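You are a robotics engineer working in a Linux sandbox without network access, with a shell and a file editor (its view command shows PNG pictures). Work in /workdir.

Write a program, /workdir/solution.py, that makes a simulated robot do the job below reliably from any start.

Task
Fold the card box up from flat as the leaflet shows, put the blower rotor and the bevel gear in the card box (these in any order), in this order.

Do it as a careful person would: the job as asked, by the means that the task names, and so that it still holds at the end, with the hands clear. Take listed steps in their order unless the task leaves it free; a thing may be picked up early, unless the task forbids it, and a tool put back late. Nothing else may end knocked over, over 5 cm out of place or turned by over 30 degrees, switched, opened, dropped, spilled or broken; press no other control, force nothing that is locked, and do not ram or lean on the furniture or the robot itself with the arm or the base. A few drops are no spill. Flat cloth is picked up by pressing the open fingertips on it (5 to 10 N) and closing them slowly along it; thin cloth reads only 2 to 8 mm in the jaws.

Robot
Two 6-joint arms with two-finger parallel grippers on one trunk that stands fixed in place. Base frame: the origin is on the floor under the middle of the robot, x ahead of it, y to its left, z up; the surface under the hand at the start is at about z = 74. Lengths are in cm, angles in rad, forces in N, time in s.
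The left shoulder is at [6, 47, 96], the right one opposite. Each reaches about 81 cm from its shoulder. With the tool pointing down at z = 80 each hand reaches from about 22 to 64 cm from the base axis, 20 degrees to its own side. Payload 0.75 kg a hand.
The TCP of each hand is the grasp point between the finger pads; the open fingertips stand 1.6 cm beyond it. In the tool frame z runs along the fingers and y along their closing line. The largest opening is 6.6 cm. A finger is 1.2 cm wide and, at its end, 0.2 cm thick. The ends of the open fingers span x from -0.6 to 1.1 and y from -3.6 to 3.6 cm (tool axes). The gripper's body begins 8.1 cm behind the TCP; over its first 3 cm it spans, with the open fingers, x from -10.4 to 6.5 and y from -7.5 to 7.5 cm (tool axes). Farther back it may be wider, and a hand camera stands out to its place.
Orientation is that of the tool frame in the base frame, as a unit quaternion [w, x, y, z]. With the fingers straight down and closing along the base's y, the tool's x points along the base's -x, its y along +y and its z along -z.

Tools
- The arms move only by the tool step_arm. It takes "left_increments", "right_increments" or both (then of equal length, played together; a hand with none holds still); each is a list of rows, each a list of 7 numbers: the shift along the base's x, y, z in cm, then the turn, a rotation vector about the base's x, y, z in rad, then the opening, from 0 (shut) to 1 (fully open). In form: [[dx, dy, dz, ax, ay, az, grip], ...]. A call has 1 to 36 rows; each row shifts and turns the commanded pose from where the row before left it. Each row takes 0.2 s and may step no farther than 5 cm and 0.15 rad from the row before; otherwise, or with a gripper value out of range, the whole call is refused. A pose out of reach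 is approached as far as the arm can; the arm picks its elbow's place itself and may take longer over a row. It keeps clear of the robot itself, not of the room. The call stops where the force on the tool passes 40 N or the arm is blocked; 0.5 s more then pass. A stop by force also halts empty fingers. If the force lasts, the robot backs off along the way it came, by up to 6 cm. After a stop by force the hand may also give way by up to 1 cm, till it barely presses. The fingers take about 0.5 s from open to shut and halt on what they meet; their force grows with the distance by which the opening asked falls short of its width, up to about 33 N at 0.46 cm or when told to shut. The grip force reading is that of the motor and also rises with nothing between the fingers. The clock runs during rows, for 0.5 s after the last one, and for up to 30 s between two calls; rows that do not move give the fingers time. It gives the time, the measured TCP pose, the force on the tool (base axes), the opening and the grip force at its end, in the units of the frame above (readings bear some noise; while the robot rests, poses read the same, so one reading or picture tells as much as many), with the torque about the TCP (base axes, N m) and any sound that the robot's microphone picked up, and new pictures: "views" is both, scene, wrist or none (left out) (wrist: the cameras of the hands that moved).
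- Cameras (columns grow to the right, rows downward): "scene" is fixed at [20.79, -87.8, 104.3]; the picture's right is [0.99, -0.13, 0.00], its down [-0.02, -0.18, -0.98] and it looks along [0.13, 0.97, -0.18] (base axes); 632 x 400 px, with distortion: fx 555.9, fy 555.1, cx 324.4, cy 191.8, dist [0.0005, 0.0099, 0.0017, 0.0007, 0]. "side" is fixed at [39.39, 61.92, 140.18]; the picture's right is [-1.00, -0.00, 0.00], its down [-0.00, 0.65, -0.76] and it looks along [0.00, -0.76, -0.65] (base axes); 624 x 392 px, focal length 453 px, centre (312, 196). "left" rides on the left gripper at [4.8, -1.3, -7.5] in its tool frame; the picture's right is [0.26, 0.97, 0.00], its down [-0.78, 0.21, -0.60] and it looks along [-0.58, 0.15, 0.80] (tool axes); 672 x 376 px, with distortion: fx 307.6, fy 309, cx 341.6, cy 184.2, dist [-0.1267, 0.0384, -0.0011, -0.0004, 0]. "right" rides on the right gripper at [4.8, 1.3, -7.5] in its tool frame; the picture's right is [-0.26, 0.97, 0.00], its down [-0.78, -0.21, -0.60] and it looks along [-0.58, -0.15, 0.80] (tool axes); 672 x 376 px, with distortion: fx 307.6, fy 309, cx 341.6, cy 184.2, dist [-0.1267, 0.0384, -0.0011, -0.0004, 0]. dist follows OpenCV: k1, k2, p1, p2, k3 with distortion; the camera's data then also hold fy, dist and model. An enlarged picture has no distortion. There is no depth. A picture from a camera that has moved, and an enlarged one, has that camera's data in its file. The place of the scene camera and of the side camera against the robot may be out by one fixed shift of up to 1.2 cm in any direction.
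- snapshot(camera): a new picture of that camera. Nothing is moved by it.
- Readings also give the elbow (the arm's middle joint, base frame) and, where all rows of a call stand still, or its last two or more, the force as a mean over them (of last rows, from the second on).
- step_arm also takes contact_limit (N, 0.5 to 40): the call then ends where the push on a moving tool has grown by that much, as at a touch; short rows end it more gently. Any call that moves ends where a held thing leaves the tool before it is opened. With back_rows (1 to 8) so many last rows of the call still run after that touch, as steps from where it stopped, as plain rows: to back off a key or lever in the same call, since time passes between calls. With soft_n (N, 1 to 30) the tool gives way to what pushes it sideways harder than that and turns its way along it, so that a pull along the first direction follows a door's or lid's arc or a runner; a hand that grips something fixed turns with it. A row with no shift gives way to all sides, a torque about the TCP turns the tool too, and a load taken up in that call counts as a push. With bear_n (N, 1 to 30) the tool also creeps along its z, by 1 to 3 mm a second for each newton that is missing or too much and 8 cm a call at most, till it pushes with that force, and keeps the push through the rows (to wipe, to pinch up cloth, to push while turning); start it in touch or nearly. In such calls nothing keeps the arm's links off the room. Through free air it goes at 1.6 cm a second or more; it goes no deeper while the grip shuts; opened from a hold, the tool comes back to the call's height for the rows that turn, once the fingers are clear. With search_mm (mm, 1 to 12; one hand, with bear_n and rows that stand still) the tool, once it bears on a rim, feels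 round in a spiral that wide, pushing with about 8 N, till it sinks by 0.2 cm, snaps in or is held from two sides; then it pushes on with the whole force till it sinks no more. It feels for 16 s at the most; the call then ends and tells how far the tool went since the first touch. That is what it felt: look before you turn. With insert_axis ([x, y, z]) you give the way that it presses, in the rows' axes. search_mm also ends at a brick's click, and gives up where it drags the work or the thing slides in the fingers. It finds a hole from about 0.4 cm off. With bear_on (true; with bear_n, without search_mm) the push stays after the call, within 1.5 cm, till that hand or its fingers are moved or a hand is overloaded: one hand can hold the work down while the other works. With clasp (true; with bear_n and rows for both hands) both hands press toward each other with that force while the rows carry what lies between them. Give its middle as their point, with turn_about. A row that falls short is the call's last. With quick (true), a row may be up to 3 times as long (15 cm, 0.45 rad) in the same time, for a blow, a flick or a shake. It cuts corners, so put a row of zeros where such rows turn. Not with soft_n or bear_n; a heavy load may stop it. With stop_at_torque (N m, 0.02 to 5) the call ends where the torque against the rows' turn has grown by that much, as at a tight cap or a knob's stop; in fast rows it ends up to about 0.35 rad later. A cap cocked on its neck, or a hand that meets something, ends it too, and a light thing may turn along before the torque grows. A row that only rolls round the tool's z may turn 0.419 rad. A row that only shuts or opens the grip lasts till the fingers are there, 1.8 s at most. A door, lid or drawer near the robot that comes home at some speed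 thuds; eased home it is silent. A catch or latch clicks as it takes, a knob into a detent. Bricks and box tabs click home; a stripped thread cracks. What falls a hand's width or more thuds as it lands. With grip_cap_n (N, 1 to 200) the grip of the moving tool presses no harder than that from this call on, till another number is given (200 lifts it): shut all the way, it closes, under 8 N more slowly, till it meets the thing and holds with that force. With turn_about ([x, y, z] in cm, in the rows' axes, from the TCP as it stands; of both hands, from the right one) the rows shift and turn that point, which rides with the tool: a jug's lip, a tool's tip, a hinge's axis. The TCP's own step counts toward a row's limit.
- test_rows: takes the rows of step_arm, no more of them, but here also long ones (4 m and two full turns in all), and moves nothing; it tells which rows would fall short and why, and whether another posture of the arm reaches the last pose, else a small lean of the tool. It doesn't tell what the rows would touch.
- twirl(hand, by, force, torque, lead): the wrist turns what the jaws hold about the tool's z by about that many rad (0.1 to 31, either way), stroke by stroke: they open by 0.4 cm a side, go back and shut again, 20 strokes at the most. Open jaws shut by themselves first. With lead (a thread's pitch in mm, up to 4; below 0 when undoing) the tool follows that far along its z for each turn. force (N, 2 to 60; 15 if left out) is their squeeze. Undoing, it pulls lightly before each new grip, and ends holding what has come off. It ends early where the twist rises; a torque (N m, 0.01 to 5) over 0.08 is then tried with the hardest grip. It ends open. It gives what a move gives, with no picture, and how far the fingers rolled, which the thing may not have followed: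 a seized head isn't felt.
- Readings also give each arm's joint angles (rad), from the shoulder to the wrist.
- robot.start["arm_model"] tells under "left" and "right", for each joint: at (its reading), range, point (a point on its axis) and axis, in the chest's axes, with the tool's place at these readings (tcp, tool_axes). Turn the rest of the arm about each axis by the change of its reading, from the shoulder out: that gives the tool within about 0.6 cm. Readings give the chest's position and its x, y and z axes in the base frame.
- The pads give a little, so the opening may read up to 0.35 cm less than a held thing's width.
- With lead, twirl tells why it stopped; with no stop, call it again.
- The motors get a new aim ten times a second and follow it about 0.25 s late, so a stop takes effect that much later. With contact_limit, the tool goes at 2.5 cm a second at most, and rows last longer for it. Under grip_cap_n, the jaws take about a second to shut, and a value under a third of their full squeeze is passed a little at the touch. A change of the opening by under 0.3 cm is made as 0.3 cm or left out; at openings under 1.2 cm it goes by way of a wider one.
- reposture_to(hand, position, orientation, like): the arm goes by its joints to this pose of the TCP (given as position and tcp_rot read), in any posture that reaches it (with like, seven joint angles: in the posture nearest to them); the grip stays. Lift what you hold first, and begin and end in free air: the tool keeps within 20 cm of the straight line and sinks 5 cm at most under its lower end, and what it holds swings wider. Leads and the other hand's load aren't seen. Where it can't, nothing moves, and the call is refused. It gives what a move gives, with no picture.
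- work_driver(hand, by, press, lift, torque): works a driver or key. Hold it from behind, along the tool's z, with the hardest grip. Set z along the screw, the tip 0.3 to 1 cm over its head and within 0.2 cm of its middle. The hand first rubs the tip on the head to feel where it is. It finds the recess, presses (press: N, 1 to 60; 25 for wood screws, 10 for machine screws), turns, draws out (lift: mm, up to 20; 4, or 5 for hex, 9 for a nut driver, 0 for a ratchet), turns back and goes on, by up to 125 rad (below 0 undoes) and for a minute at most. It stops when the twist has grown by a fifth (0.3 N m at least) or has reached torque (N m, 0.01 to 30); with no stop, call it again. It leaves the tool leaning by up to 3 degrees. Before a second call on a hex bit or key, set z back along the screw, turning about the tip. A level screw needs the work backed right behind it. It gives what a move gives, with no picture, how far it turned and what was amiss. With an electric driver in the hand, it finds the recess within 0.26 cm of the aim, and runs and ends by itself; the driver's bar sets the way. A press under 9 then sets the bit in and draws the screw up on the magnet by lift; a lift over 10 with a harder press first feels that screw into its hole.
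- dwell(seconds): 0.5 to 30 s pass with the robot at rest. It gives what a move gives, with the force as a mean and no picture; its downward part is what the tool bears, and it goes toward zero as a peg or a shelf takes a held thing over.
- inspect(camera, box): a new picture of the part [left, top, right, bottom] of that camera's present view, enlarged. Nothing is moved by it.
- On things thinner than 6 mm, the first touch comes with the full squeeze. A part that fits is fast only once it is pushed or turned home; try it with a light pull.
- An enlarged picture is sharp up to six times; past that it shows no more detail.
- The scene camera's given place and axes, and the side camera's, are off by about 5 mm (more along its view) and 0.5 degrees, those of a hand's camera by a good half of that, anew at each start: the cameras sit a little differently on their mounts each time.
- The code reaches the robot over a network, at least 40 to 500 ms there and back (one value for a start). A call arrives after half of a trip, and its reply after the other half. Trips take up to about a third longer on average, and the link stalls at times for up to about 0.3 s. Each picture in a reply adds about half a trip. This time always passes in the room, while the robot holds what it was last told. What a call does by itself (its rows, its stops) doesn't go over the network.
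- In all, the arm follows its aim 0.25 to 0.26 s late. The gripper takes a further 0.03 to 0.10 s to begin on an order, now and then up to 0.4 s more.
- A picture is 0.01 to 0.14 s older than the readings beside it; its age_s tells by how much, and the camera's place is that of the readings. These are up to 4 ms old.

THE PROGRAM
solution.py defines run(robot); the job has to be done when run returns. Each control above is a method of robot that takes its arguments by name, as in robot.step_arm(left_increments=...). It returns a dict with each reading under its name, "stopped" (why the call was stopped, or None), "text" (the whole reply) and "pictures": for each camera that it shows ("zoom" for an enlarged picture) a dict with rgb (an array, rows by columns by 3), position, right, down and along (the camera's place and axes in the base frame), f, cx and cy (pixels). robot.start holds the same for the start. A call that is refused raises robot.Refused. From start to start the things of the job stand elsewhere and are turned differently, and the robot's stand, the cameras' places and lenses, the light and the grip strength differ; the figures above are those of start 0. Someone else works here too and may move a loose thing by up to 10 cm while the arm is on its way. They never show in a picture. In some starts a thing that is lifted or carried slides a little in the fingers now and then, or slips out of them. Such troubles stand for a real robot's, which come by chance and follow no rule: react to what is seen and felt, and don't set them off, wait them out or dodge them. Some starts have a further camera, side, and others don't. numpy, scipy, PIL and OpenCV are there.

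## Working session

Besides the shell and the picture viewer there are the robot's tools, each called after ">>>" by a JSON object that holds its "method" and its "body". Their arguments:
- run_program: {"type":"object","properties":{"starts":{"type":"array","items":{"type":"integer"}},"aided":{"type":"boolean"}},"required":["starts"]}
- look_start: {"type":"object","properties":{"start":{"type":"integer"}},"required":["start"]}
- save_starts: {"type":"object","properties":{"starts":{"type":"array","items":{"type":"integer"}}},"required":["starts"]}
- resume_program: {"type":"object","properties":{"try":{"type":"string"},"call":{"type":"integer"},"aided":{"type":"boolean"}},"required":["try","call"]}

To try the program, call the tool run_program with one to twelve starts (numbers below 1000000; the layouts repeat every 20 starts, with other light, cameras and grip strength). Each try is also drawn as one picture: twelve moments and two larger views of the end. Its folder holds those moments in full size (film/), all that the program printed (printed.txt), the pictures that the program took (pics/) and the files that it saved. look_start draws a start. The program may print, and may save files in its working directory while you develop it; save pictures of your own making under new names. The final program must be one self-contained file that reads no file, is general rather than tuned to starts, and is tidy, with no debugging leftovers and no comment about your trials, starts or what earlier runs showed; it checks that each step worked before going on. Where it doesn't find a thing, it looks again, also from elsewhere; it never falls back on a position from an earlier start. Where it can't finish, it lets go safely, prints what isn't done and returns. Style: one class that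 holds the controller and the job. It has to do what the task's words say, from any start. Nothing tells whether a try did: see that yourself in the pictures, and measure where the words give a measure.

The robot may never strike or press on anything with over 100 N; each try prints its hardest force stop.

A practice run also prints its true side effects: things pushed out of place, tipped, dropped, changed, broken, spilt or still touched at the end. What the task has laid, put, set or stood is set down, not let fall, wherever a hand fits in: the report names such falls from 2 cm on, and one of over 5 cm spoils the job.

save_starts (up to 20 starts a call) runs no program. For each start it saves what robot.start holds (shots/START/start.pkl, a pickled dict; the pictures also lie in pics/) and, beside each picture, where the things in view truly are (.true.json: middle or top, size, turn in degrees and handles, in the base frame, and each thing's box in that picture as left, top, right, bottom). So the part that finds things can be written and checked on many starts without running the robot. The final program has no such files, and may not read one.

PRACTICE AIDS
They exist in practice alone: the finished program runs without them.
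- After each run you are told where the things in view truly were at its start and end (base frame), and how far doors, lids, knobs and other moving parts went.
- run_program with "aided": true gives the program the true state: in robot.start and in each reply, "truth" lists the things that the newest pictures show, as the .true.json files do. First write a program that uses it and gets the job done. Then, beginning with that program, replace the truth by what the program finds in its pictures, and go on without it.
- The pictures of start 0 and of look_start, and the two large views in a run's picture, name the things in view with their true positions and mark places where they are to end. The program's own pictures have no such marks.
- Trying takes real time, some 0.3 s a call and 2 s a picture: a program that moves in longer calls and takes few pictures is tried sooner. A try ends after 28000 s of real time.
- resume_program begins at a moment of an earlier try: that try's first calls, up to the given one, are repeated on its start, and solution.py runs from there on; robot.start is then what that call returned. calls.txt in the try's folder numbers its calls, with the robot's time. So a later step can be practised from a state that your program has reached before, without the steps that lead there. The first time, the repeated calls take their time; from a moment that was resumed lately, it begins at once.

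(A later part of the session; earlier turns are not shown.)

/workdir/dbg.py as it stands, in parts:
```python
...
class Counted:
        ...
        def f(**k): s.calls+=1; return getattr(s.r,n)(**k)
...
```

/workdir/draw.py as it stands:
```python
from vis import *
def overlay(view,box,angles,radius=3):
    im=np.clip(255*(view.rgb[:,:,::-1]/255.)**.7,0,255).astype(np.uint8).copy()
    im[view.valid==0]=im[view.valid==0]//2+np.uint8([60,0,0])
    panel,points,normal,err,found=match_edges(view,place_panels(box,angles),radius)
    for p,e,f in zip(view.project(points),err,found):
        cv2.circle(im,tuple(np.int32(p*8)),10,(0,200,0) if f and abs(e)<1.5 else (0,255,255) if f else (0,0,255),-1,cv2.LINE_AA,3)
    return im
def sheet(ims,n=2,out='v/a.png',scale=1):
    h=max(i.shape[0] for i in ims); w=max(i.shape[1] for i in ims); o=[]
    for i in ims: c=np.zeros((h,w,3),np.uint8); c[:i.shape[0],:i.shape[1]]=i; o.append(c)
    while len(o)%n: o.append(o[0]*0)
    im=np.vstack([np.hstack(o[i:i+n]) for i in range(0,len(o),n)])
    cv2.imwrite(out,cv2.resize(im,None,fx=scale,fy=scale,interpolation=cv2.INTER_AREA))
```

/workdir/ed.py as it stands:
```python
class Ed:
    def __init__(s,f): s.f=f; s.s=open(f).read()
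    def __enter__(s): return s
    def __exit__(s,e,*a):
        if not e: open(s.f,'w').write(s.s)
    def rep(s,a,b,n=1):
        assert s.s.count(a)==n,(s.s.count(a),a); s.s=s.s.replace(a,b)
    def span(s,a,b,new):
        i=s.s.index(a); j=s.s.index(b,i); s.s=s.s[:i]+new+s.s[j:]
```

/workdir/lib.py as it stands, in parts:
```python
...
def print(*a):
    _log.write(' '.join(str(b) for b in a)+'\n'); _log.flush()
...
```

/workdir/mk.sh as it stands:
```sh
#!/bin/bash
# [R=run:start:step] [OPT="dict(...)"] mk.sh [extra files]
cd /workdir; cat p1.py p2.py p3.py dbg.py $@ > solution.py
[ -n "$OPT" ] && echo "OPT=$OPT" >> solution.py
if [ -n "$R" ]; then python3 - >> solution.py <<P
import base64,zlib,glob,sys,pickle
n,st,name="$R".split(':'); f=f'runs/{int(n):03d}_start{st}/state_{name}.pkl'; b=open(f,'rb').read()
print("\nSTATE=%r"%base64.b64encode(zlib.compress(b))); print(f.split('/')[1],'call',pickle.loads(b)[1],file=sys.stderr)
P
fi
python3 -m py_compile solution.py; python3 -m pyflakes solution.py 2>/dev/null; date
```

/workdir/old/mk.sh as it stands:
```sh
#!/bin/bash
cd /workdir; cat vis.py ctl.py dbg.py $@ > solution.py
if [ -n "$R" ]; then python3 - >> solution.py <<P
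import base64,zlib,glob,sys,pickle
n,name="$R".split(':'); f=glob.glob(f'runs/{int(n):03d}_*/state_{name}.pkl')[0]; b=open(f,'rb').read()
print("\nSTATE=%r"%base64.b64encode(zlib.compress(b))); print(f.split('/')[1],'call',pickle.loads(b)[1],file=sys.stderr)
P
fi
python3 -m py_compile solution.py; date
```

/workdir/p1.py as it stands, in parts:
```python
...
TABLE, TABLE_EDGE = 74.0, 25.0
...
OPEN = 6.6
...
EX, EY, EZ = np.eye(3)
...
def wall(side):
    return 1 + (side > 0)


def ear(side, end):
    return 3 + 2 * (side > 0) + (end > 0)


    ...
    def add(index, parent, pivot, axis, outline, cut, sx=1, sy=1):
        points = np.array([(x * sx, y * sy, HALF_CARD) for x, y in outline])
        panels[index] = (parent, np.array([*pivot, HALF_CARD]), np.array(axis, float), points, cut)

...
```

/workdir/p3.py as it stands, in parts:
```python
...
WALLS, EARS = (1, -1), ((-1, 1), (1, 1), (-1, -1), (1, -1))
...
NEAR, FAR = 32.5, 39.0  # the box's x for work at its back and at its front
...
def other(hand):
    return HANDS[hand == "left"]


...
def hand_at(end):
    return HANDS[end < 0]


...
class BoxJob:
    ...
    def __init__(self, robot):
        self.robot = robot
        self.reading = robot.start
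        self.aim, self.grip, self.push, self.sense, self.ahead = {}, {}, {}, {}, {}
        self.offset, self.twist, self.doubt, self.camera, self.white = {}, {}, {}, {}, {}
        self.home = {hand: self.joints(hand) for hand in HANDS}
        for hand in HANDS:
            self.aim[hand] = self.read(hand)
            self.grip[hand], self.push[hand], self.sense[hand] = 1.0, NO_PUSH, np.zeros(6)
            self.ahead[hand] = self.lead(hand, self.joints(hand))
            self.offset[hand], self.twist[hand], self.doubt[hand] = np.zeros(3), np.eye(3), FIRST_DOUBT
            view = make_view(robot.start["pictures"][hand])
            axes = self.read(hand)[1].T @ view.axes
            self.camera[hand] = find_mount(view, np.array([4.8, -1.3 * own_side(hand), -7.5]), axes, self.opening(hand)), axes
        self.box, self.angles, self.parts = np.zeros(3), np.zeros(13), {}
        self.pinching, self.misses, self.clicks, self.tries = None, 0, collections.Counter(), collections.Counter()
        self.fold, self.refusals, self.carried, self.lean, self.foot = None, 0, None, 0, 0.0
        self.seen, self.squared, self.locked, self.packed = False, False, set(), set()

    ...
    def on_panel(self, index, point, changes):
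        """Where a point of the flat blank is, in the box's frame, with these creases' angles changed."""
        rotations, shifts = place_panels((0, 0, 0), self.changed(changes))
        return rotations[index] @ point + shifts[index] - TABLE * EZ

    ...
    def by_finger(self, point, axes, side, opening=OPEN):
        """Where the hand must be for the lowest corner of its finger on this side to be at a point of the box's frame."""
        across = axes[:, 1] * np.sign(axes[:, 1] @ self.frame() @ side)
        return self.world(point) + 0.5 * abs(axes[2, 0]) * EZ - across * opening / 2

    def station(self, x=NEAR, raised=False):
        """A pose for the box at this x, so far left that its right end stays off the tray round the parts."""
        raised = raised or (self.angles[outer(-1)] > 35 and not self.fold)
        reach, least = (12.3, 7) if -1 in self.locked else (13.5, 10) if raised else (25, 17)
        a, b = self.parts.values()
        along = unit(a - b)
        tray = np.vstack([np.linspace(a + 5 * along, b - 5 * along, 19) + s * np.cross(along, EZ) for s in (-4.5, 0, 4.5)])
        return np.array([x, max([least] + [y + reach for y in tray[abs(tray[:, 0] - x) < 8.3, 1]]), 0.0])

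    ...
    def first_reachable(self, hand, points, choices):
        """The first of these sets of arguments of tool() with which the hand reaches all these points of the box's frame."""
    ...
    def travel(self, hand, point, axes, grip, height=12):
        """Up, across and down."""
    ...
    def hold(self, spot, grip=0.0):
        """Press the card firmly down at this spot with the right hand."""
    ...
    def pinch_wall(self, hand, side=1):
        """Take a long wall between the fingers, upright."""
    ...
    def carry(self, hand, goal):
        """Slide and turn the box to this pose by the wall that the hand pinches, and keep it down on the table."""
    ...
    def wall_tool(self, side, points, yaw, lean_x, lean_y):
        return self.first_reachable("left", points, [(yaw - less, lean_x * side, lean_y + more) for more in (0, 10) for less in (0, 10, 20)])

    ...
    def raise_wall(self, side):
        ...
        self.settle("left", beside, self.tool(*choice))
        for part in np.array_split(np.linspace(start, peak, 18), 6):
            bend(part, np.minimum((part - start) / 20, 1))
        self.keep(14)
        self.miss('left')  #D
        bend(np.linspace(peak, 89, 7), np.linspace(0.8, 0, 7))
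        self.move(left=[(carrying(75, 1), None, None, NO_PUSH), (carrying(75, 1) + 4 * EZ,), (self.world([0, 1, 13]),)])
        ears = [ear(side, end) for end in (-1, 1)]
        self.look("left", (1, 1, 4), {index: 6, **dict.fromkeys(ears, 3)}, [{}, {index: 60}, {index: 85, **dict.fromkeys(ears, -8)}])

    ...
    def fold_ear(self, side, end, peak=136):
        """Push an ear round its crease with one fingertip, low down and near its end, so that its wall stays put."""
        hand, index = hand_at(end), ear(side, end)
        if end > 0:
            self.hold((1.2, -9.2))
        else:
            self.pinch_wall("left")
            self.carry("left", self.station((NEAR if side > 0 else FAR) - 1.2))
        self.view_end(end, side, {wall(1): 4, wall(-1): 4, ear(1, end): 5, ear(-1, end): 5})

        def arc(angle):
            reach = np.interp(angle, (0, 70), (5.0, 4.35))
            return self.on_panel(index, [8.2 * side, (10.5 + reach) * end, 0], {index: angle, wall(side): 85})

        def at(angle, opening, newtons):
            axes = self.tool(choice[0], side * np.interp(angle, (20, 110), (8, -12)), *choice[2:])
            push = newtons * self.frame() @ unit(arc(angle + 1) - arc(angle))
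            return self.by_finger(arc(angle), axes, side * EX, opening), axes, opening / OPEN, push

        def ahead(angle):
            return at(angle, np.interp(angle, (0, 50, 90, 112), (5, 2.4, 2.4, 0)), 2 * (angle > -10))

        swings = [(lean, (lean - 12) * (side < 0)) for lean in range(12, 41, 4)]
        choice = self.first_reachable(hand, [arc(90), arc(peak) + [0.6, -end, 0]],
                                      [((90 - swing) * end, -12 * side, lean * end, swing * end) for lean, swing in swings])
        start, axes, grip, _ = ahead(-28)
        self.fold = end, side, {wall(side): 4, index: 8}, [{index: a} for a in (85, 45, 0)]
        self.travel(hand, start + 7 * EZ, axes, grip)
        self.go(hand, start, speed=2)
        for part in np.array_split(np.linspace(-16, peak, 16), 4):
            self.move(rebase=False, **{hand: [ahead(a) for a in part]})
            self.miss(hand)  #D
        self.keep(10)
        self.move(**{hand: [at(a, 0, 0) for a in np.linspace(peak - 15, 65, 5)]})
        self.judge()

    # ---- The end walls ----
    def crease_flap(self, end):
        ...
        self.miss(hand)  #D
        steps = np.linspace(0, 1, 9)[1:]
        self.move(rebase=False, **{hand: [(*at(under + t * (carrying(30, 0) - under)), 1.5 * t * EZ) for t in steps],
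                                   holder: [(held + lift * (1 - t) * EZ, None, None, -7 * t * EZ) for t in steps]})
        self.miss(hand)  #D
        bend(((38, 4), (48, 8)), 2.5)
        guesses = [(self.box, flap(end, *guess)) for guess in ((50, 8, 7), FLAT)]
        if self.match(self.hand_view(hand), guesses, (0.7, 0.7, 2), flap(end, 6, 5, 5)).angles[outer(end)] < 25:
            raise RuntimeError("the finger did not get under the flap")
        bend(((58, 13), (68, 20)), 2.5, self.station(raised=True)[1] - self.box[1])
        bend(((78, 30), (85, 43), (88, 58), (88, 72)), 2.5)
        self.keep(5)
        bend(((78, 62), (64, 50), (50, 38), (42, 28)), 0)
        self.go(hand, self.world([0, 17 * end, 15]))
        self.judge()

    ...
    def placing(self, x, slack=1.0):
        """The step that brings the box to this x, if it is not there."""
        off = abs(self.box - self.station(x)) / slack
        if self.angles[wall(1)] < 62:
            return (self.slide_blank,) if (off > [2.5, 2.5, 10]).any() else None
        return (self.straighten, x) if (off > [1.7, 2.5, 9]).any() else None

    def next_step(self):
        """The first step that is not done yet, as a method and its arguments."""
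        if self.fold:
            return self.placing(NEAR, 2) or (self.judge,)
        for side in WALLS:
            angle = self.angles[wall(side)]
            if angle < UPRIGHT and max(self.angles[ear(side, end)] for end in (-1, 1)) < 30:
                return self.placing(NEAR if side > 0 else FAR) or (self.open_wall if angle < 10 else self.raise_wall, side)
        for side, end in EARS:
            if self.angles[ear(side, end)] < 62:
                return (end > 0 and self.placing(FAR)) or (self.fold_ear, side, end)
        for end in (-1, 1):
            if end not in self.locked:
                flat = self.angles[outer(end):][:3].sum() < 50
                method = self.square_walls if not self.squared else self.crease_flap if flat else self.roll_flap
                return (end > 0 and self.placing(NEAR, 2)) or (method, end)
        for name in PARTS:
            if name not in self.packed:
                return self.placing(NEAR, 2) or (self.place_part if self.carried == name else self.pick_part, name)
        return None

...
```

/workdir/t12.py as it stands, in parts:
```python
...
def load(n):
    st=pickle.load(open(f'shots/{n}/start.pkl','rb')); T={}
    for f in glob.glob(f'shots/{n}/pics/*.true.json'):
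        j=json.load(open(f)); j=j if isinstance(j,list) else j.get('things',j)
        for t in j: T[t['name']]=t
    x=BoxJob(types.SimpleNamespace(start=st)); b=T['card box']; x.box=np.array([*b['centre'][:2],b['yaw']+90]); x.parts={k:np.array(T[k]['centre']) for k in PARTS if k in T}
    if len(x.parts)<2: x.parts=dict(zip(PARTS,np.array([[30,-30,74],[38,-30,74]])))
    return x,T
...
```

```bash
cd /workdir && sed -n '/^STEP 11/,/^STEP 13/p' runs/083_start11/log.txt | cut -c1-230; sed -n '/^STEP 9/,/^STEP 14/p' runs/083_start4/log.txt | grep -v "^   m"| cut -c1-200
```

```text
STEP 11 fold_ear -1 -1 call 175 t311 | F81 B79 rf-19 lf87 rb-14 lb87 box[40.  16.5  1. ] t0
 axes left (90, 1, 18)
 look29 l 12+79/111 box [-0.2 -0.1 -1.6] dz 0.01 w [-2.9  1.9  2.6] F80 B80 rf-8 lf85 rb-8 lb85
 pinched t321 l [6.9 3.5 3.3] F [-6.  3.  2.] op 0.2/30 | F81 B89 rf-19 lf87 rb-14 lb87 box[41.1 16.9  2. ] t0
 carried t324 l [6.9 3.5 3.3] F [ 5. -2.  3.] op 0.2/30 | F81 B89 rf-19 lf87 rb-14 lb87 box[38.5 16.8  3. ] t0
 look30 r 17+153/101 box [ 0.6 -0.5 -0.2] dz 0.09 w [ 2.5 -2.4  1.8] F78 B90 rf-17 lf85 rb-8 lb85
 axes right (-78, 12, -24, -12)
  # ['stops so far: 1, the hardest at 45 N', 'stopped in row 2 (right hand): the force on the tool passed its limit at 45 N (the readings are from after the stop); the commanded pose is now the measured one']
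    ~l n2 d[-0.6  0.5 -0.9] max0.4 F[ 5. -2.  3.] push[ 0.  0. -7.] at[6.9 3.5 3.3]
    ~r n9 d[-4.9 14.9  1.5] max3.0 F[ -7. -12.  -2.] push[0. 0. 0.] at[-3.  -8.  17.7]
    ~r n7 d[-2.2 -8.  -9.4] max3.9 F[ 0. -1.  1.] push[0. 0. 0.] at[ -6.6 -15.    9.2]
    ~r n4 d[-0.2  0.2 -7. ] max1.8 F[ -8. -16.  31.] push[0. 0. 0.] at[ -6.5 -13.7   5.3]
    ~r n5 d[ 4.4 -1.2 -1.9] max1.8 F[3. 5. 0.] push[2. 1. 0.] at[ -6.4 -13.4   5.3]
FAILED RuntimeError('a move was stopped') ['fold_ear:1033', 'move:644'] F77 B90 rf-20 lf87 rb-14 lb87 box[39.2 18.1  3. ] t0
 pic 31
STEP 12 survey  call 188 t332 | F77 B90 rf-20 lf87 rb-14 lb87 box[39.2 18.1  3. ] t0
 look32 l 33+87/162 32+97/162 38+97/154 box [-0.1  0.3 -0.6] dz -0.02 w [-2.4  2.3  2.6] F76 B85 rf85 lf84 rb-8 lb82
 look33 l 40+71/132 38+81/132 42+80/132 box [-0.3 -0.3  0.8] dz -0.04 w [-2.4  2.9  2.6] F75 B87 rf83 lf85 rb-8 lb85
 look34 r 73+33/64 box [-0.1  0.3 -0.6] dz -0.06 w [5.9 1.  1.9] F76 B85 rf85 lf84 rb-8 lb82
 look35 r 1000+-8/0 box [-0.1  0.3 -0.6] dz 0.08 w [ 2.3 -1.9  1.9] F76 B85 rf85 lf84 rb-8 lb82
 part blower rotor 0.93 [ 33.75 -32.06  74.  ] [32.9, -31.3, 75.7]
 part bevel gear 0.82 [ 35.49 -40.13  74.  ] [34.7, -39.1, 75.6]
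STEP 13 straighten 32.5 call 196 t344 | F77 B88 rf-18 lf87 rb-14 lb87 box[39.2 18.1  3. ] t0
STEP 9 raise_wall -1 call 128 t199 | F24 B84 rf1 lb-1 box[38.8 16.3  3. ] t0
 hover right (1.2, -9.2) 28
 look23 r 107+75/66 box [-0.2 -0.1  0.8] dz -0.03 w [-0.2  2.  -1.9] F22 B86 rb-8 lb-8
FAILED RuntimeError('the box does not look as it should') ['raise_wall:949', 'hold:842', 'hover:819', 'look:725', 'adopt:717'] F24 B84 rf1 rb2 lb-1 box[39.5 16.8  1. ] t0
 pic 24
STEP 10 survey  call 132 t206 | F24 B84 rf1 rb2 lb-1 box[39.5 16.8  1. ] t0
 look25 l 19+22/190 18+38/190 22+32/177 box [-0.6 -0.4 -0.5] dz 0.04 w [0.4 2.2 5.3] F24 B82 rb-8 lb-8
 look26 l 75+43/160 82+51/165 75+58/160 box [-0.6 -0.7 -0. ] dz 0.26 w [1.  2.2 5.3] F23 B83 rb-8 lb-8
 look27 r 37+-1/75 box [-0.6 -0.4 -0.5] dz -0.17 w [-1.8  1.  -2.9] F24 B82 rb-8 lb-8
 look28 r 160+14/19 box [-0.6 -0.4 -0.5] dz -0.09 w [-1.   1.1 -2.1] F24 B82 rb-8 lb-8
 part blower rotor 0.97 [ 25.93 -15.71  74.  ] [26.4, -15.2, 75.7]
 part bevel gear 0.87 [ 33.56 -17.49  74.  ] [34.2, -17.4, 75.6]
STEP 11 raise_wall -1 call 139 t216 | F24 B84 rf1 rb2 lb-1 box[39.5 16.8  1. ] t0
 hover right (1.2, -9.2) 28
 look29 r 137+58/71 box [ 0.1 -0.1 -0.4] dz -0.04 w [-0.6  2.3 -2.8] F24 B82 rb-8 lb-8
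FAILED RuntimeError('the box does not look as it should') ['raise_wall:949', 'hold:842', 'hover:819', 'look:725', 'adopt:717'] F24 B84 rf1 rb2 lb-1 box[39.5 16.8  1. ] t0
 pic 30
STEP 12 survey  call 143 t234 | F24 B84 rf1 rb2 lb-1 box[39.5 16.8  1. ] t0
 look31 l 22+21/194 23+37/193 25+32/186 box [-0.6 -0.3 -0.5] dz 0.05 w [0.7 2.  5.3] F24 B82 rb-8 lb-8
 look32 l 77+40/159 84+50/164 76+56/159 box [-0.6 -0.4 -0.2] dz 0.13 w [1.5 2.2 5.3] F24 B82 rb-8 lb-8
 look33 r 36+0/82 box [-0.6 -0.3 -0.5] dz -0.15 w [-1.8  1.  -3.1] F24 B82 rb-8 lb-8
 look34 r 107+6/21 box [-0.6 -0.3 -0.5] dz -0.06 w [-1.   1.6 -2.8] F24 B82 rb-8 lb-8
 part blower rotor 0.98 [ 25.99 -15.25  74.  ] [26.4, -15.2, 75.7]
 part bevel gear 0.86 [ 33.51 -17.45  74.  ] [34.2, -17.4, 75.6]
STEP 13 raise_wall -1 call 150 t245 | F24 B84 rf1 rb2 lb-1 box[39.5 16.8  1. ] t0
 hover right (1.2, -9.2) 28
 look35 r 139+57/74 box [ 0.1 -0.1 -0.7] dz -0.04 w [-0.4  2.2 -3. ] F24 B82 rb-8 lb-8
 hold [  0.    0.  -23.8] t272 r [ 0.9 -9.6  0.4] F [ 4.  9. 23.] op 0.0/25 | F24 B84 rf1 rb2 lb-1 box[39.3 16.5  1. ] t0
 axes left (90, -11.0, 12)
 look36 l 8+113/84 12+120/63 box [-0.2 -0.5 -1.5] dz -0.06 w [-1.4  2.6  5.3] F24 B82 rb-8 lb-8
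 look37 l 18+137/99 20+135/94 201+124/64 box [-0.1 -0.4 -0.9] dz 0.10 w [-2.2  2.5  5.3] F79 B82 rb-8 lb-8
STEP 14 fold_ear -1 1 call 175 t307 | F82 B84 rf-1 lf-1 rb1 lb-1 box[39.5 16.5  0. ] t0
```

```bash
cd /workdir && cat > t24.py <<'P'
from t12 import *
x,T=load(18)
def tr(f):
    try: return f()
    except RuntimeError: return None
for cy in (6,8,10,12,14,17):
  for hd in (-6,0,6):
    out=[]
    for side,bx in ((1,32.5),(1,34.5),(-1,37.5),(-1,40.5)):
        x.box=np.array([bx,cy,hd])
        a=tr(lambda:x.wall_tool(side, [[10.2 * side, -9.3, 1], [6 * side, -9.3, 4], [11 * side, -9.3, 7]], 90 + 13 * side, 7, 8))
        b=tr(lambda:x.wall_tool(side, [[10.5 * side, -2.5, 1], [3 * side, -2.5, 6], [-1.5 * side, -2.5, 2]], 90, 12.5 + 1.5 * side, 12))
        out.append((a and (a[0],a[2]),b and (b[0],b[2])))
    ears=[]
    for side,end,bx in ((-1,1,39),(1,1,40.5),(-1,-1,38),(1,-1,31.5)):
        x.box=np.array([bx,cy,hd]); index=ear(side,end)
        arc=lambda a:x.on_panel(index,[8.2*side,(10.5+4.35)*end,0],{index:a,wall(side):85})
        swings = [(lean, (lean - 12) * (side < 0)) for lean in range(12, 41, 4)]
        c=tr(lambda:x.first_reachable(hand_at(end), [arc(90), arc(136) + [0.6, -end, 0]],[((90 - swing) * end, -12 * side, lean * end, swing * end) for lean, swing in swings]))
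        ears.append(c and c[2])
    x.box=np.array([40.5,cy,hd]); spot=np.array([6.85,3.5,3.2])
    p=tr(lambda:x.first_reachable('left', [spot, spot + 9 * EZ], [(90 , 1, lean) for lean in range(18, 35, 4)]))
    print(cy,hd,out,ears,p and p[2])
P
python3 t24.py; python3 t14.py 83:4:23 83:4:29 83:4:26 83:18:43
```

```text
6 -6 [((103, 18), (90, 12)), (None, (90, 22)), ((77, 8), (90, 12)), ((77, 8), (90, 12))] [12, 12, -12, -12] 18
6 0 [((103, 18), (90, 12)), (None, (90, 12)), ((77, 8), (90, 12)), ((77, 8), (90, 12))] [12, 12, -12, -12] 18
6 6 [((103, 18), (90, 12)), ((103, 18), (90, 12)), ((77, 8), (80, 12)), ((77, 8), (90, 12))] [12, 12, -12, -12] 18
8 -6 [((103, 18), (90, 12)), ((103, 18), (90, 12)), ((77, 8), (90, 12)), ((77, 8), (90, 12))] [12, 12, -12, -12] 18
8 0 [((103, 18), (90, 12)), ((103, 18), (90, 12)), ((77, 8), (90, 12)), ((77, 8), (90, 12))] [12, 12, -12, -12] 18
8 6 [((103, 8), (90, 12)), ((103, 18), (90, 12)), ((77, 8), (90, 12)), ((77, 8), (90, 12))] [12, 12, -12, -12] 18
10 -6 [((103, 8), (90, 12)), ((103, 18), (90, 12)), ((77, 8), (90, 12)), ((77, 8), (90, 12))] [12, 12, -12, -12] 18
10 0 [((103, 8), (90, 12)), ((103, 18), (90, 12)), ((77, 8), (90, 12)), ((77, 8), (90, 12))] [12, 12, -12, -12] 18
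10 6 [((103, 8), (90, 12)), ((103, 8), (90, 12)), ((77, 8), (90, 12)), ((77, 8), (90, 12))] [12, 12, -12, -12] 18
12 -6 [((103, 8), (90, 12)), ((103, 8), (90, 12)), ((77, 8), (90, 12)), ((77, 8), (90, 12))] [12, 12, -12, -12] 18
12 0 [((103, 8), (90, 12)), ((103, 8), (90, 12)), ((77, 8), (90, 12)), ((77, 8), (90, 12))] [12, 12, -12, -12] 18
12 6 [((103, 8), (90, 12)), ((103, 8), (90, 12)), ((77, 8), (90, 12)), ((77, 8), (90, 12))] [12, 12, -12, -12] 18
14 -6 [((103, 8), (90, 12)), ((103, 8), (90, 12)), ((77, 8), (90, 12)), ((77, 8), (90, 12))] [12, 12, -12, -12] 18
14 0 [((103, 8), (90, 12)), ((103, 8), (90, 12)), ((77, 8), (90, 12)), ((77, 8), (90, 12))] [12, 12, -16, -12] 18
14 6 [((103, 8), (90, 12)), ((103, 8), (90, 12)), ((77, 8), (90, 12)), ((77, 8), (90, 12))] [12, 12, -16, -12] 18
17 -6 [((103, 8), (90, 12)), ((103, 8), (90, 12)), ((77, 8), (90, 12)), ((77, 8), (90, 12))] [12, 12, -20, -12] 18
17 0 [((103, 8), (90, 12)), ((103, 8), (90, 12)), ((77, 8), (90, 12)), ((77, 8), (90, 12))] [12, 12, -20, -12] 18
17 6 [((103, 8), (90, 12)), ((103, 8), (90, 12)), ((77, 8), (90, 12)), ((77, 8), (90, 12))] [12, 12, -24, -12] 18
83:4:23 0.108 [39.3 16.7  1.7] [ 0. 22. 86.  0.  0. -8. -8.  0.  0.  0.  0.  0.  0.] (array([39.5, 16.8,  1. ]), array([ 0. , 23.8, 83.9,  0.8,  0. ,  1.9, -0.9,  0. ,  0.3,  0. , -0. ,
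        0.1, -0. ]))
83:4:29 0.137 [39.6 16.7  0.6] [ 0. 24. 82.  0.  0. -8. -8.  0.  0.  0.  0.  0.  0.] (array([39.5, 16.8,  1. ]), array([ 0. , 23.8, 83.9,  0.8,  0. ,  1.9, -0.9,  0. ,  0.3,  0. , -0. ,
        0.1, -0. ]))
83:4:26 0.076 [38.9 16.1  1. ] [ 0. 23. 83.  0.  0. -8. -8.  0.  0.  0.  0.  0.  0.] (array([39.5, 16.8,  1. ]), array([ 0. , 23.8, 83.9,  0.8,  0. ,  1.9, -0.9,  0. ,  0.3,  0. , -0. ,
        0.1, -0. ]))
83:18:43 0.011 [33.5 16.9  1.3] [ 0. 73. 88.  0. 83. -8. 44.  0.  0.  0.  0.  0.  0.] (array([33.4, 17.3,  3. ]), array([  0. ,  76.2,  87.9,  -0.7,  84.2, -13.1,  40.7,   0. ,   0.2,
        -0. ,   0. ,   0.7,   0.8]))
```

View /workdir/v/a.png

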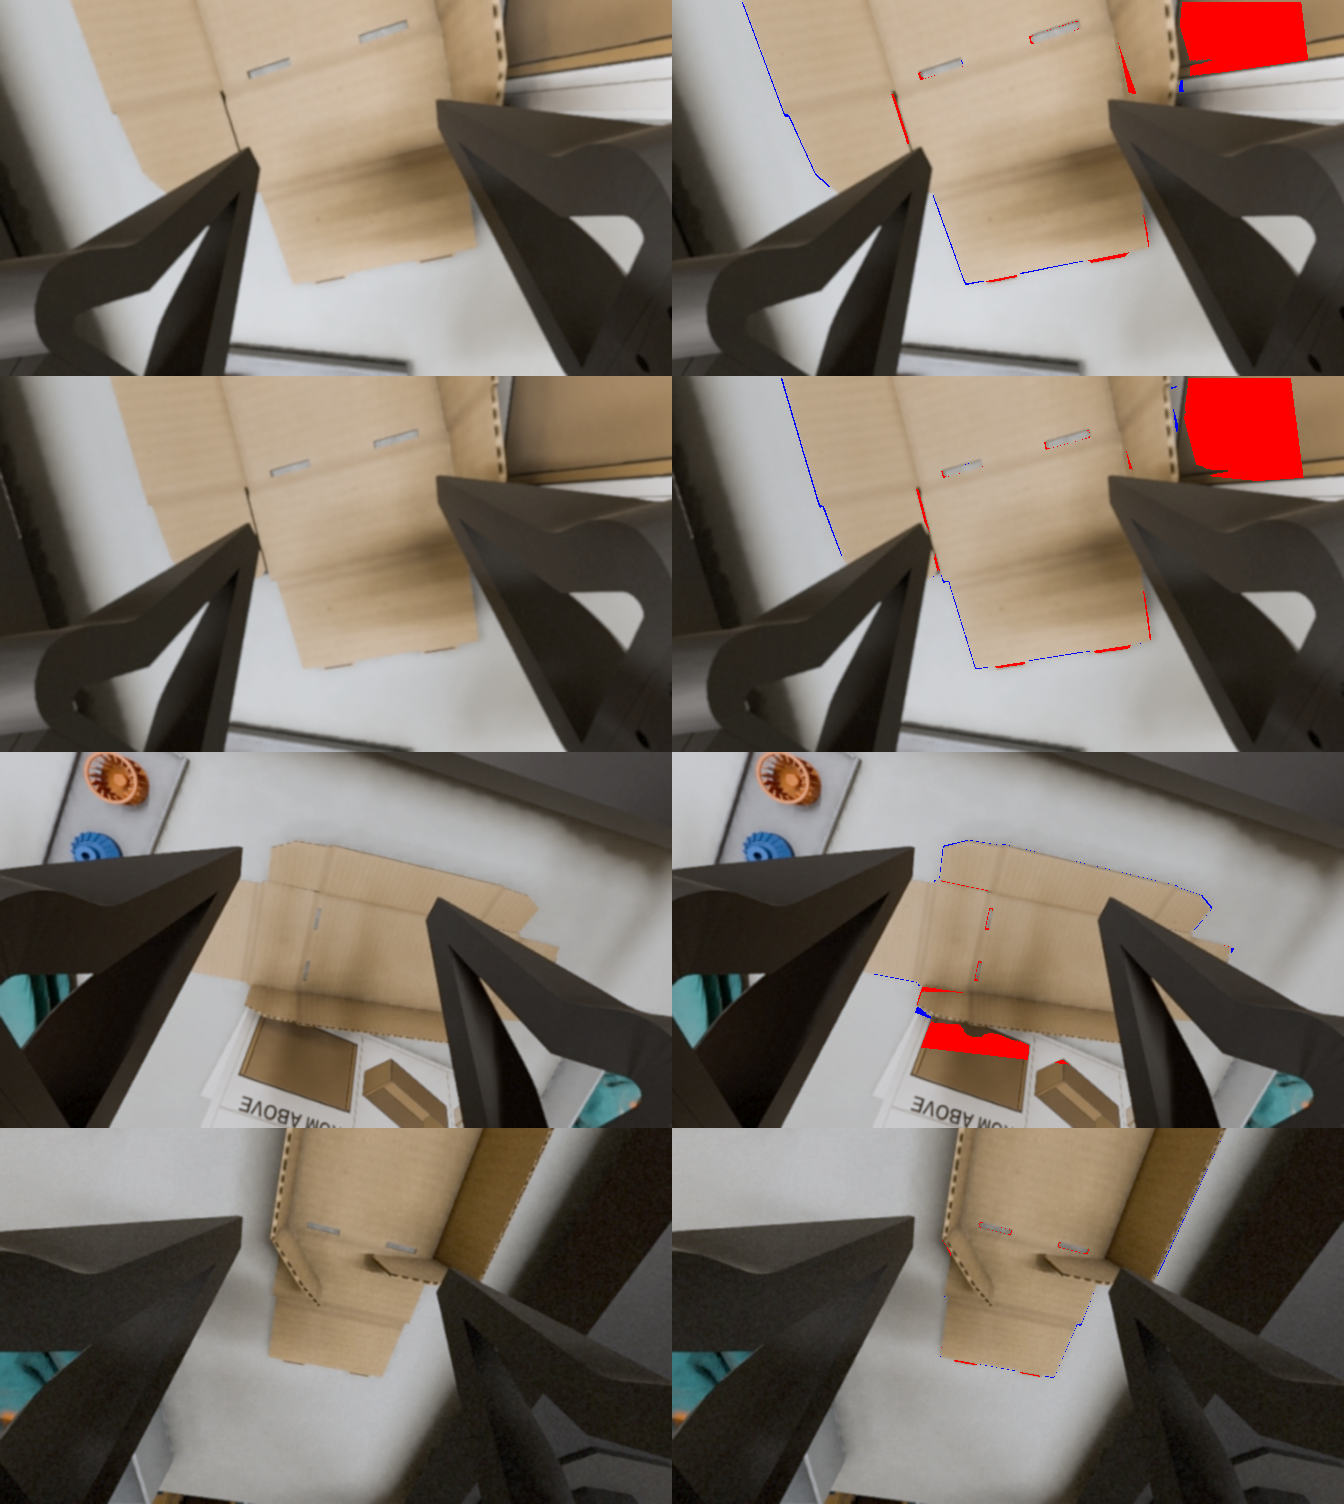

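```bash
cd /workdir && cp p3.py p3_083.bak && python3 - <<'P'
from ed import Ed
with Ed('p3.py') as e:
    e.rep('''"""A pose for the box at this x, so far left that its right end stays off the tray round the parts."""''','''"""A pose for the box at this x, just so far left that the left arm reaches it and its right end stays off the parts' tray."""''')
    e.rep("if raised else (25, 17)","if raised else (25, 11.5)")
    e.rep("self.seen, self.squared, self.locked, self.packed = False, False, set(), set()","self.seen, self.squared, self.tucked, self.locked, self.packed = False, False, set(), set(), set()")
    e.rep("dict.fromkeys(ears, -8)}","dict.fromkeys(ears, -10)}")
    e.rep('''        if end > 0:
            self.hold((1.2, -9.2))
        else:
            self.pinch_wall("left")
            self.carry("left", self.station((NEAR if side > 0 else FAR) - 1.2))
''','''        if end > 0 and ear(-1, -1) not in self.tucked:
            self.hold((1.2, -9.2))
        else:
            self.pinch_wall(other(hand))
            self.carry(other(hand), self.station((NEAR if side > 0 else FAR) - 1.2))
''')
    e.rep('''            reach = np.interp(angle, (0, 70), (5.0, 4.35))
            return self.on_panel(index, [8.2 * side, (10.5 + reach) * end, 0], {index: angle, wall(side): 85})
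''','''            reach = np.interp(angle, (0, 70), (5.0, 4.35))  # the way rises a little, or the ear's end digs into the floor
            return self.on_panel(index, [8.2 * side, (10.5 + reach) * end, 0], {index: angle, wall(side): 83 - 2 * side})
''')
    e.rep("np.interp(angle, (0, 50, 90, 112), (5, 2.4, 2.4, 0))","np.interp(angle, (-28, 0, 50, 90, 112), (OPEN, 5, 2.4, 2.4, 0))")
    e.rep('''        start, axes, grip, _ = ahead(-28)
        self.fold = end, side, {wall(side): 4, index: 8}, [{index: a} for a in (85, 45, 0)]
        self.travel(hand, start + 7 * EZ, axes, grip)
''','''        top = self.on_panel(index, [12.9 * side, 15.5 * end, 0], {index: min(self.angles[index], -15)})
        axes = ahead(-28)[1]
        start = self.by_finger([top[0] + 1.7 * side, 15 * end, 1.7], axes, side * EX)
        self.fold = end, side, {wall(side): 4, index: 8}, [{index: a} for a in (85, 45, -10)]
        self.tucked, self.squared = self.tucked - {index}, False
        self.travel(hand, start + 7 * EZ, axes, 1)
''')
    e.rep('''for a in np.linspace(peak - 15, 65, 5)]})
''','''for a in np.linspace(peak - 15, 65, 5)]})
        self.tucked.add(index)
''')
    e.rep('''            raise RuntimeError("the finger did not get under the flap")''','''            if self.tries["crease_flap", end] == 2:
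                self.tucked -= {ear(side, end) for side in WALLS}  # an ear that stands out keeps the flap down
            raise RuntimeError("the flap has not come up")''')
    e.rep('''            if self.angles[ear(side, end)] < 62:
                return (end > 0 and self.placing(FAR)) or (self.fold_ear, side, end)''','''            if self.angles[ear(side, end)] < 62 or ear(side, end) not in self.tucked:
                return (end > 0 and self.placing(FAR)) or (self.fold_ear, side, end)''')
P
grep -n "^STEP" runs/083_start18/log.txt | sed -n 20,28p | cut -c1-150; cat p2.py
```

```text
206:STEP 20 crease_flap -1 call 278 t466 | F84 B89 rf88 lf84 rb92 lb41 Lt1 Li1 box[32.1 17.   1. ] t0
219:STEP 21 roll_flap -1 call 297 t503 | F83 B88 rf88 lf84 rb92 lb41 Ro50 Rt23 Ri1 Lt1 Li1 box[31.8 10.1  0. ] t0
233:STEP 22 crease_flap 1 call 319 t542 | F85 B88 rf90 lf84 rb90 lb40 Ro90 Rt88 Ri91 Lt1 Li1 box[31.9 10.2  1. ] t0
247:STEP 23 survey  call 339 t573 | F85 B87 rf90 lf84 rb90 lb41 Ro90 Rt88 Ri91 Lt25 Li-1 box[32.5  6.3  1. ] t0
254:STEP 24 judge  call 347 t585 | F85 B88 rf90 lf84 rb90 lb41 Ro90 Rt88 Ri91 Lt25 Li-1 box[32.5  6.3  1. ] t0
256:STEP 25 crease_flap 1 call 349 t598 | F85 B88 rf90 lf84 rb90 lb41 Ro90 Rt88 Ri91 Lt25 Li-1 box[32.5  6.3  1. ] t0
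270:STEP 26 survey  call 367 t627 | F85 B89 rf90 lf84 rb90 lb41 Ro90 Rt88 Ri91 Lt25 box[32.2  5.9  1. ] t0
277:STEP 27 judge  call 375 t639 | F85 B89 rf90 lf84 rb90 lb41 Ro90 Rt88 Ri91 Lt25 box[32.3  6.2  1. ] t0
279:STEP 28 crease_flap 1 call 377 t653 | F85 B89 rf90 lf84 rb90 lb41 Ro90 Rt88 Ri91 Lt25 box[32.3  6.2  1. ] t0
# ---- Pictures ----

RADII = (40, 30, 20, 14, 10, 6, 4, 3)
PARTS = {"blower rotor": ((2.2, 0), (2.2, 2.6)), "bevel gear": ((2.05, 0), (2.05, 0.8), (0.8, 2.4))}  # radius, height
PART_FOOT = 0.35


def make_view(picture, white=(1, 1, 1)):
    """An undistorted picture in neutral colours, with its camera."""
    K = np.array([[picture["f"], 0, picture["cx"]], [0, picture.get("fy", picture["f"]), picture["cy"]], [0, 0, 1.0]])
    rgb = np.ascontiguousarray(picture["rgb"], np.uint8)
    if picture.get("dist") is not None:
        rgb = cv2.undistort(rgb, K, np.array(picture["dist"], float))
    u, _, vt = np.linalg.svd(np.c_[picture["right"], picture["down"], picture["along"]])
    view = SimpleNamespace(K=K, eye=np.array(picture["position"], float), axes=u @ vt, valid=np.zeros(rgb.shape[:2], np.uint8))
    view.valid[2:-2, 2:-2] = 1
    sort_colours(view, cv2.GaussianBlur(rgb.astype(np.float32), (0, 0), 0.7) / np.float32(white))
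    return view


def sort_colours(view, rgb):
    red, green, blue = rgb.transpose(2, 0, 1)
    view.rgb, view.light = rgb, rgb.mean(2)
    view.warm, tint = np.maximum(red - blue, 0), (red - blue) / (red + blue + 12)
    view.tint = tint - np.maximum(0.225 - view.light / 500, 0)  # a shadow on the table takes on some of the card's colour
    orange = (red - green > 0.6 * (red - blue)) & (red - green > 0.18 * red + 4)
    view.parts = dict(zip(PARTS, (orange, (blue - red > 0.25 * blue + 4) & (blue - green > 0.15 * blue + 2))))
    view.teal = (green - red > 0.2 * green + 4) & (blue < 1.15 * green)
    view.card = (view.tint > 0.115) & (red > 42) & (green > 0.62 * red) & (green < 0.97 * red) & ~orange
    view.bare = (abs(tint) < 0.085) & (view.light > 50)


def table_colour(view):
    """The colour cast of the grey table in front of the robot."""
    v, u = np.nonzero(view.valid)
    rgb, ground = view.rgb[v, u], on_level(view, np.c_[u, v], 0)
    grey = (rgb.min(1) > 0.77 * rgb.max(1)) & (rgb.min(1) > 45) & (abs(ground[:, :2] - [34, 0]) < [18, 50]).all(1)
    colour = np.median(rgb[grey], 0) if grey.sum() > 500 else np.ones(3)
    return colour / colour.mean()


def project(view, points):
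    q = (points - view.eye) @ view.axes @ view.K.T
    return q[..., :2] / np.maximum(q[..., 2:], 1e-3)


def rays(view, pixels):
    return np.concatenate([pixels, np.ones_like(pixels[..., :1])], -1) @ (view.axes @ np.linalg.inv(view.K)).T


def on_level(view, pixels, height):
    """Where the rays through these pixels are at this height over the table."""
    way = rays(view, pixels)
    return view.eye + way * ((TABLE + height - view.eye[2]) / np.minimum(way[..., 2:], -1e-3))


def usable(view, pixels):
    u, v = np.round(np.clip(pixels, -1, 1e4)).astype(int).T
    height, width = view.valid.shape
    return view.valid[np.clip(v, 0, height - 1), np.clip(u, 0, width - 1)].T > 0


def sample(image, points):
    return map_coordinates(image, [points[..., 1], points[..., 0]], order=1, mode="nearest")


def shift_view(view, offset, rotation):
    """Move a camera, and turn it about its hand's fingertips."""
    r = from_rotvec(rotation)
    view.eye, view.axes = view.pivot + offset + r @ (view.eye - view.pivot), r @ view.axes
    view.pivot, view.offset, view.twist = view.pivot + offset, view.offset + offset, r @ view.twist


def mount_view(view, tips, rotation, eye, axes, opening):
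    """Put the camera on a hand at this pose, and blank out that hand's fingers."""
    view.eye, view.axes = eye, axes
    for s in (-1, 1):
        corners = [(x, s * (opening / 2 + y), z) for x, y, z in
                   ((-0.2, 0, 1.65), (0.95, 0, 1.65), (0.95, 0.2, 1.65), (-2.2, 0.2, -4.5), (2.25, 0.2, -4.5),
                    (2.25, 2.75, -4.5), (1.6, 1.5, -1.4), (0, 4.5, -4.5), (-2.4, 0.2, -7), (1.5, 0.2, -7), (1, 5, -7))]
        hull = cv2.convexHull(np.int32(np.clip(project(view, np.array(corners)), -5000, 5000)))
        cv2.fillConvexPoly(view.valid, hull, 0)
        cv2.polylines(view.valid, [hull], True, 0, 5)
    view.pivot, view.eye, view.axes = tips, tips + rotation @ (eye - TIP), rotation @ axes


def finger_edges(opening):
    edges = []
    for s in (-1, 1):
        y = s * opening / 2
        edges += [((-0.12, y, 1.6), (0.86, y, 1.6)), ((-0.12, y, 1.6), (-1.27, y + 0.28 * s, -1.9)),
                  ((0.86, y + 0.08 * s, 1.6), (1.49, y + 1.31 * s, -1.4))]
    return np.array(edges)


def find_mount(view, eye, axes, opening):
    """The hand camera's true place in the tool frame, from where the fingertips show."""
    light = cv2.GaussianBlur(np.minimum(view.rgb.max(2), 110), (0, 0), 0.7)
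    grid = np.array(list(itertools.product(range(-6, 7), repeat=3)))
    for step in (0.12, 0.025):
        eyes = eye + grid * step
        q = (finger_edges(opening) - eyes[:, None, None]) @ axes @ view.K.T
        q = q[..., :2] / q[..., 2:]
        a, b = q[:, :, 0], q[:, :, 1]
        normal = unit((b - a)[..., ::-1] * [1, -1])
        middle = q.reshape(len(eyes), 2, 6, 2).mean(2).repeat(3, 1)
        normal = 1.2 * (normal * np.sign((((a + b) / 2 - middle) * normal).sum(-1, keepdims=True)))[:, :, None]
        points = a[:, :, None] + (b - a)[:, :, None] * np.linspace(0.1, 0.9, 8)[:, None]
        eye = eyes[(sample(light, points + normal) - sample(light, points - normal)).mean((1, 2)).argmax()]
    return eye


def match_edges(view, placed, radius):
    """Pair the model's visible card borders with borders in the picture, up to `radius` pixels away."""
    r, t = placed[0][RIM_PANEL], placed[1][RIM_PANEL]
    points = np.einsum("nij,nj->ni", r, RIM_POINT) + t
    pixels = project(view, points)
    along = unit(project(view, points + 0.05 * np.einsum("nij,nj->ni", r, RIM_ALONG)) - pixels)
    keep = np.flatnonzero(usable(view, pixels) & ((points - view.eye) @ view.axes[:, 2] > 3))
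    points, pixels, along = points[keep], pixels[keep], along[keep]
    normal = along[:, ::-1] * [1, -1]
    seen = cast(placed, view.eye, points - view.eye)[1] > 1 - 0.25 / np.linalg.norm(points - view.eye, axis=1)
    labels = np.array([cast(placed, view.eye, rays(view, pixels + d * normal))[0] for d in (-4, -2, -1.1, -0.4, 0.4, 1.1, 2, 4)])
    forward, backward = (((row[1:4] == 1).all(0) & (row[4:6] != 1).all(0)) | ((row[:4] == 2).all(0) & (row[4:] == 0).all(0))
                         for row in (labels, labels[::-1]))
    normal[backward] *= -1
    outline = cast(placed, view.eye, rays(view, pixels + np.clip(radius / 2, 3, 10) * normal))[0] == 0
    chosen = seen & (forward | backward) & (outline | (radius <= 6))
    keep, points, pixels, along, normal, outline = (a[chosen] for a in (keep, points, pixels, along, normal, outline))
    steps = np.arange(-radius - 3, radius + 3.1, 0.5)
    line = pixels[:, None] + normal[:, None] * steps[:, None]
    warm, tint = (sum(sample(image, line + k * along[:, None]) for k in (-2, 0, 2)) / 3 for image in (view.warm, view.tint))
    inside, beyond = (warm[:, 2:-10] + warm[:, 4:-8]) / 2, (warm[:, 8:-4] + warm[:, 9:-3]) / 2
    clear = usable(view, line)
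    strength = (inside - beyond) / (inside + beyond + 15) * (tint[:, 2:-10] > 0.11) * clear[:, :-12] * clear[:, 12:]
    steps = steps[6:-6]
    slope = (warm[:, 5:-7] - warm[:, 7:-5]) / (inside + beyond + 15)
    score = np.where(strength > 0.12, np.minimum(strength, 0.3) + slope, 0) * np.exp(-0.5 * (steps / radius) ** 2)
    score *= 1 + outline[:, None] * (tint[:, 12:] < 0.1)
    best = score.argmax(1)
    found = score[np.arange(len(best)), best] > 0
    global NEXP; NEXP = len(found)  #D
    return RIM_PANEL[keep][found], points[found], normal[found], steps[best][found]


def fit_box(view, box, angles, box_sd, angle_sd, hand_sd):
    """Refine the box's pose, its creases' angles and the pose error of the hand that took this view."""
    view, box, angles = copy.copy(view), np.array(box, float), np.array(angles, float)
    sd = np.concatenate([box_sd, angle_sd[1:], hand_sd]).astype(float)
    moved = np.zeros(len(sd))
    for radius in RADII:
        placed = place_panels(box, angles)
        panel, points, normal, error = match_edges(view, placed, radius)
        pixels = project(view, points)
        pull = np.stack([((project(view, points + 0.01 * e) - pixels) * normal).sum(1) / 0.01 for e in np.eye(3)], 1)
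        jacobian = np.zeros((len(points), len(sd)))
        jacobian[:, :2] = pull[:, :2]
        for j, (_, pivot, axis, _, _) in enumerate(PANELS):
            lever = points - (placed[0][j] @ pivot + placed[1][j])
            jacobian[:, 2 + j] = np.cross(lever, pull) @ (placed[0][j] @ axis) * CARRIES[j, panel] * math.radians(1)
        jacobian[:, 15:] = -np.c_[pull, np.cross(points - view.pivot, pull) * math.radians(1)]
        jacobian *= sd
        step = np.zeros(len(sd))
        for scale in (radius, radius / 2, radius / 3.5, radius / 3.5):
            weight = 1 / (1 + ((error - jacobian @ step) / scale) ** 2) ** 2 / (3 + radius / 2)
            normal_matrix = jacobian.T @ (jacobian * weight[:, None]) + np.eye(len(sd))
            step = np.linalg.solve(normal_matrix, jacobian.T @ (weight * error) - moved)
        moved += step
        change = step * sd
        box += change[:3]
        angles[1:] += change[3:15]
        shift_view(view, change[15:18], np.radians(change[18:]))
    wrong, uneven = mismatch(view, box, angles)
    edges = int((abs(error - jacobian @ step) < 1.5).sum())
    cost = wrong + uneven / 2 - edges / 2000 + 0.01 * moved[:3] @ moved[:3]
    global MOVED; MOVED = moved, uneven  #D
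    return SimpleNamespace(box=box, angles=angles, view=view, wrong=wrong, edges=edges, cost=cost)


def mismatch(view, box, angles):
    """How far the model is from explaining a picture: the share of its area that is off, and that of uneven shading."""
    height, width = view.valid.shape
    v, u = np.mgrid[2:height:4, 2:width:4]
    pixels = np.c_[u.ravel(), v.ravel()]
    ground = on_level(view, pixels, 0)
    near = (abs((ground[:, :2] - box[:2]) @ turn(EZ, box[2])[:2, :2]) < [16, 28]).all(1) & (ground[:, 0] > TABLE_EDGE)
    label, _, panel = (a.reshape(u.shape) for a in cast(place_panels(box, angles), view.eye, rays(view, pixels)))
    card, bare = (mask[v, u] & (view.valid[v, u] > 0) for mask in (view.card, view.bare))
    patches = cv2.connectedComponents(np.uint8(card & (near.reshape(u.shape) | (label > 0))), connectivity=4)[1]
    card &= np.isin(patches, patches[card & (label > 0)])
    wrong, total = 20 + (card & (label == 0)).sum() + (bare & (label == 1)).sum(), 20 + card.sum()
    global DBG; DBG = (card & (label == 0)).sum() / total, (bare & (label == 1)).sum() / total  #D
    shades = [np.log(view.light[v, u][card & (panel == index)]) for index in range(13)]
    uneven = sum(np.minimum(((shade - np.median(shade)) / 0.4) ** 2, 1).sum() for shade in shades if len(shade) > 5)
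    return wrong / total, uneven / total


def align_fits(fits):
    """One view cannot tell the box's heading from the hand's; the line between the places of two views can."""
    tips = np.array([complex(*fit.view.pivot[:2]) for fit in fits])
    seen = (tips - [complex(*fit.box[:2]) for fit in fits]) * np.exp([-1j * math.radians(fit.box[2]) for fit in fits])
    heading = np.angle((tips[1] - tips[0]) / (seen[1] - seen[0]))
    middle = tips.mean() - seen.mean() * np.exp(1j * heading)
    for fit in fits:
        shift_view(fit.view, np.zeros(3), (heading - math.radians(fit.box[2])) * EZ)
        fit.box = np.array([middle.real, middle.imag, math.degrees(heading)])


def search_box(views, angles):
    """A few box poses, anywhere on the table, that put the most of the model's rim on card-coloured pixels."""
    rotations, shifts = place_panels((0, 0, 0), angles)
    points = np.einsum("nij,nj->ni", rotations[RIM_PANEL], RIM_POINT) + shifts[RIM_PANEL]
    middles = np.array([r @ panel[3].mean(0) + t for r, t, panel in zip(rotations, shifts, PANELS)])
    points = (points + 0.8 * unit(middles[RIM_PANEL] - points))[::7]
    grid = np.array([(x, y, 0) for x in range(14, 56) for y in range(-18, 42)])
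    worths = [(view.card - 1.5 * view.bare) * view.valid for view in views]
    found = []
    for heading in range(-72, 73, 4):
        score = np.zeros(len(grid))
        for view, worth in zip(views, worths):
            pixels = project(view, grid[:, None] + points @ turn(EZ, heading).T)
            u, v = np.clip(pixels, 0, np.array(worth.shape[::-1]) - 1).astype(int).T
            score += worth[v, u].sum(0)
        found.append((score.max(), *grid[score.argmax(), :2], heading))
    poses = []
    for _, *pose in sorted(found, reverse=True):
        if all(abs(pose[2] - better[2]) > 14 for better in poses):
            poses.append(pose)
    return poses[:2]


def middle_of(hull):
    moments = cv2.moments(hull)
    return np.array([moments["m10"], moments["m01"]]) / moments["m00"]


def find_part(view, name):
    """How well the best patch of a part's colour matches its outline (0 to 1), and where the part then stands."""
    rings = np.array([(r * cos(a), r * sin(a), TABLE + PART_FOOT + z) for r, z in PARTS[name] for a in range(0, 360, 15)])
    mask = cv2.morphologyEx(view.parts[name] * view.valid, cv2.MORPH_CLOSE, np.ones((5, 5), np.uint8))
    best = 0.0, None
    for contour in cv2.findContours(mask, cv2.RETR_EXTERNAL, cv2.CHAIN_APPROX_SIMPLE)[0]:
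        hull = cv2.convexHull(np.float32(contour))
        if cv2.contourArea(hull) < 120:
            continue
        seen = on_level(view, middle_of(hull), 1.5) * [1, 1, 0]
        if not (10 < seen[0] < 62 and abs(seen[1]) < 62):
            continue
        place = seen
        for _ in range(3):
            model = cv2.convexHull(np.float32(project(view, rings + place)))
            place = place + seen - on_level(view, middle_of(model), 1.5) * [1, 1, 0]
        shared = cv2.intersectConvexConvex(hull, model)[0]
        left, top, width, height = cv2.boundingRect(contour)
        cloth = view.teal[max(top - 4, 0):top + height + 4, max(left - 4, 0):left + width + 4].mean()
        score = shared / (cv2.contourArea(hull) + cv2.contourArea(model) - shared) - cloth
        if score > best[0]:
            best = score, place + TABLE * EZ
    return best
```

```bash
cd /workdir && grep -n "TABLE_EDGE" p1.py && python3 - <<'P'
from ed import Ed
with Ed('p2.py') as e:
    e.rep("< [16, 28]).all(1) & (ground[:, 0] > TABLE_EDGE)\n","< [16, 28]).all(1)\n    near &= (ground[:, 0] > TABLE_EDGE) & (ground[:, 0] < CLEAR_DEPTH)\n")
    e.rep("PART_FOOT = 0.35\n","PART_FOOT = 0.35\nCLEAR_DEPTH = 50  # beyond this x, a card-coloured patch may be a picture on the leaflet\n")
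P
python3 t14.py 83:4:23 83:4:29 83:4:26 83:4:28 | cut -c1-60; R=83:18:25 OPT="dict(maxfail=6,maxrep=4,tmax=1500,tucked={3,4,5,6})" ./mk.sh
```

```text
18:TABLE, TABLE_EDGE = 74.0, 25.0
83:4:23 0.02 [39.3 16.7  1.7] [ 0. 22. 86.  0.  0. -8. -8.  
        0.1, -0. ]))
83:4:29 0.015 [39.6 16.7  0.6] [ 0. 24. 82.  0.  0. -8. -8. 
        0.1, -0. ]))
83:4:26 0.023 [38.  16.2  0.9] [ 0. 30. 82.  0.  0. -8. -8. 
        0.1, -0. ]))
83:4:28 0.16 [38.9 16.4  0.5] [ 0. 24. 82.  0.  0. -8. -8.  
        0.1, -0. ]))
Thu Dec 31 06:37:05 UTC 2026083_start18 call 349
```

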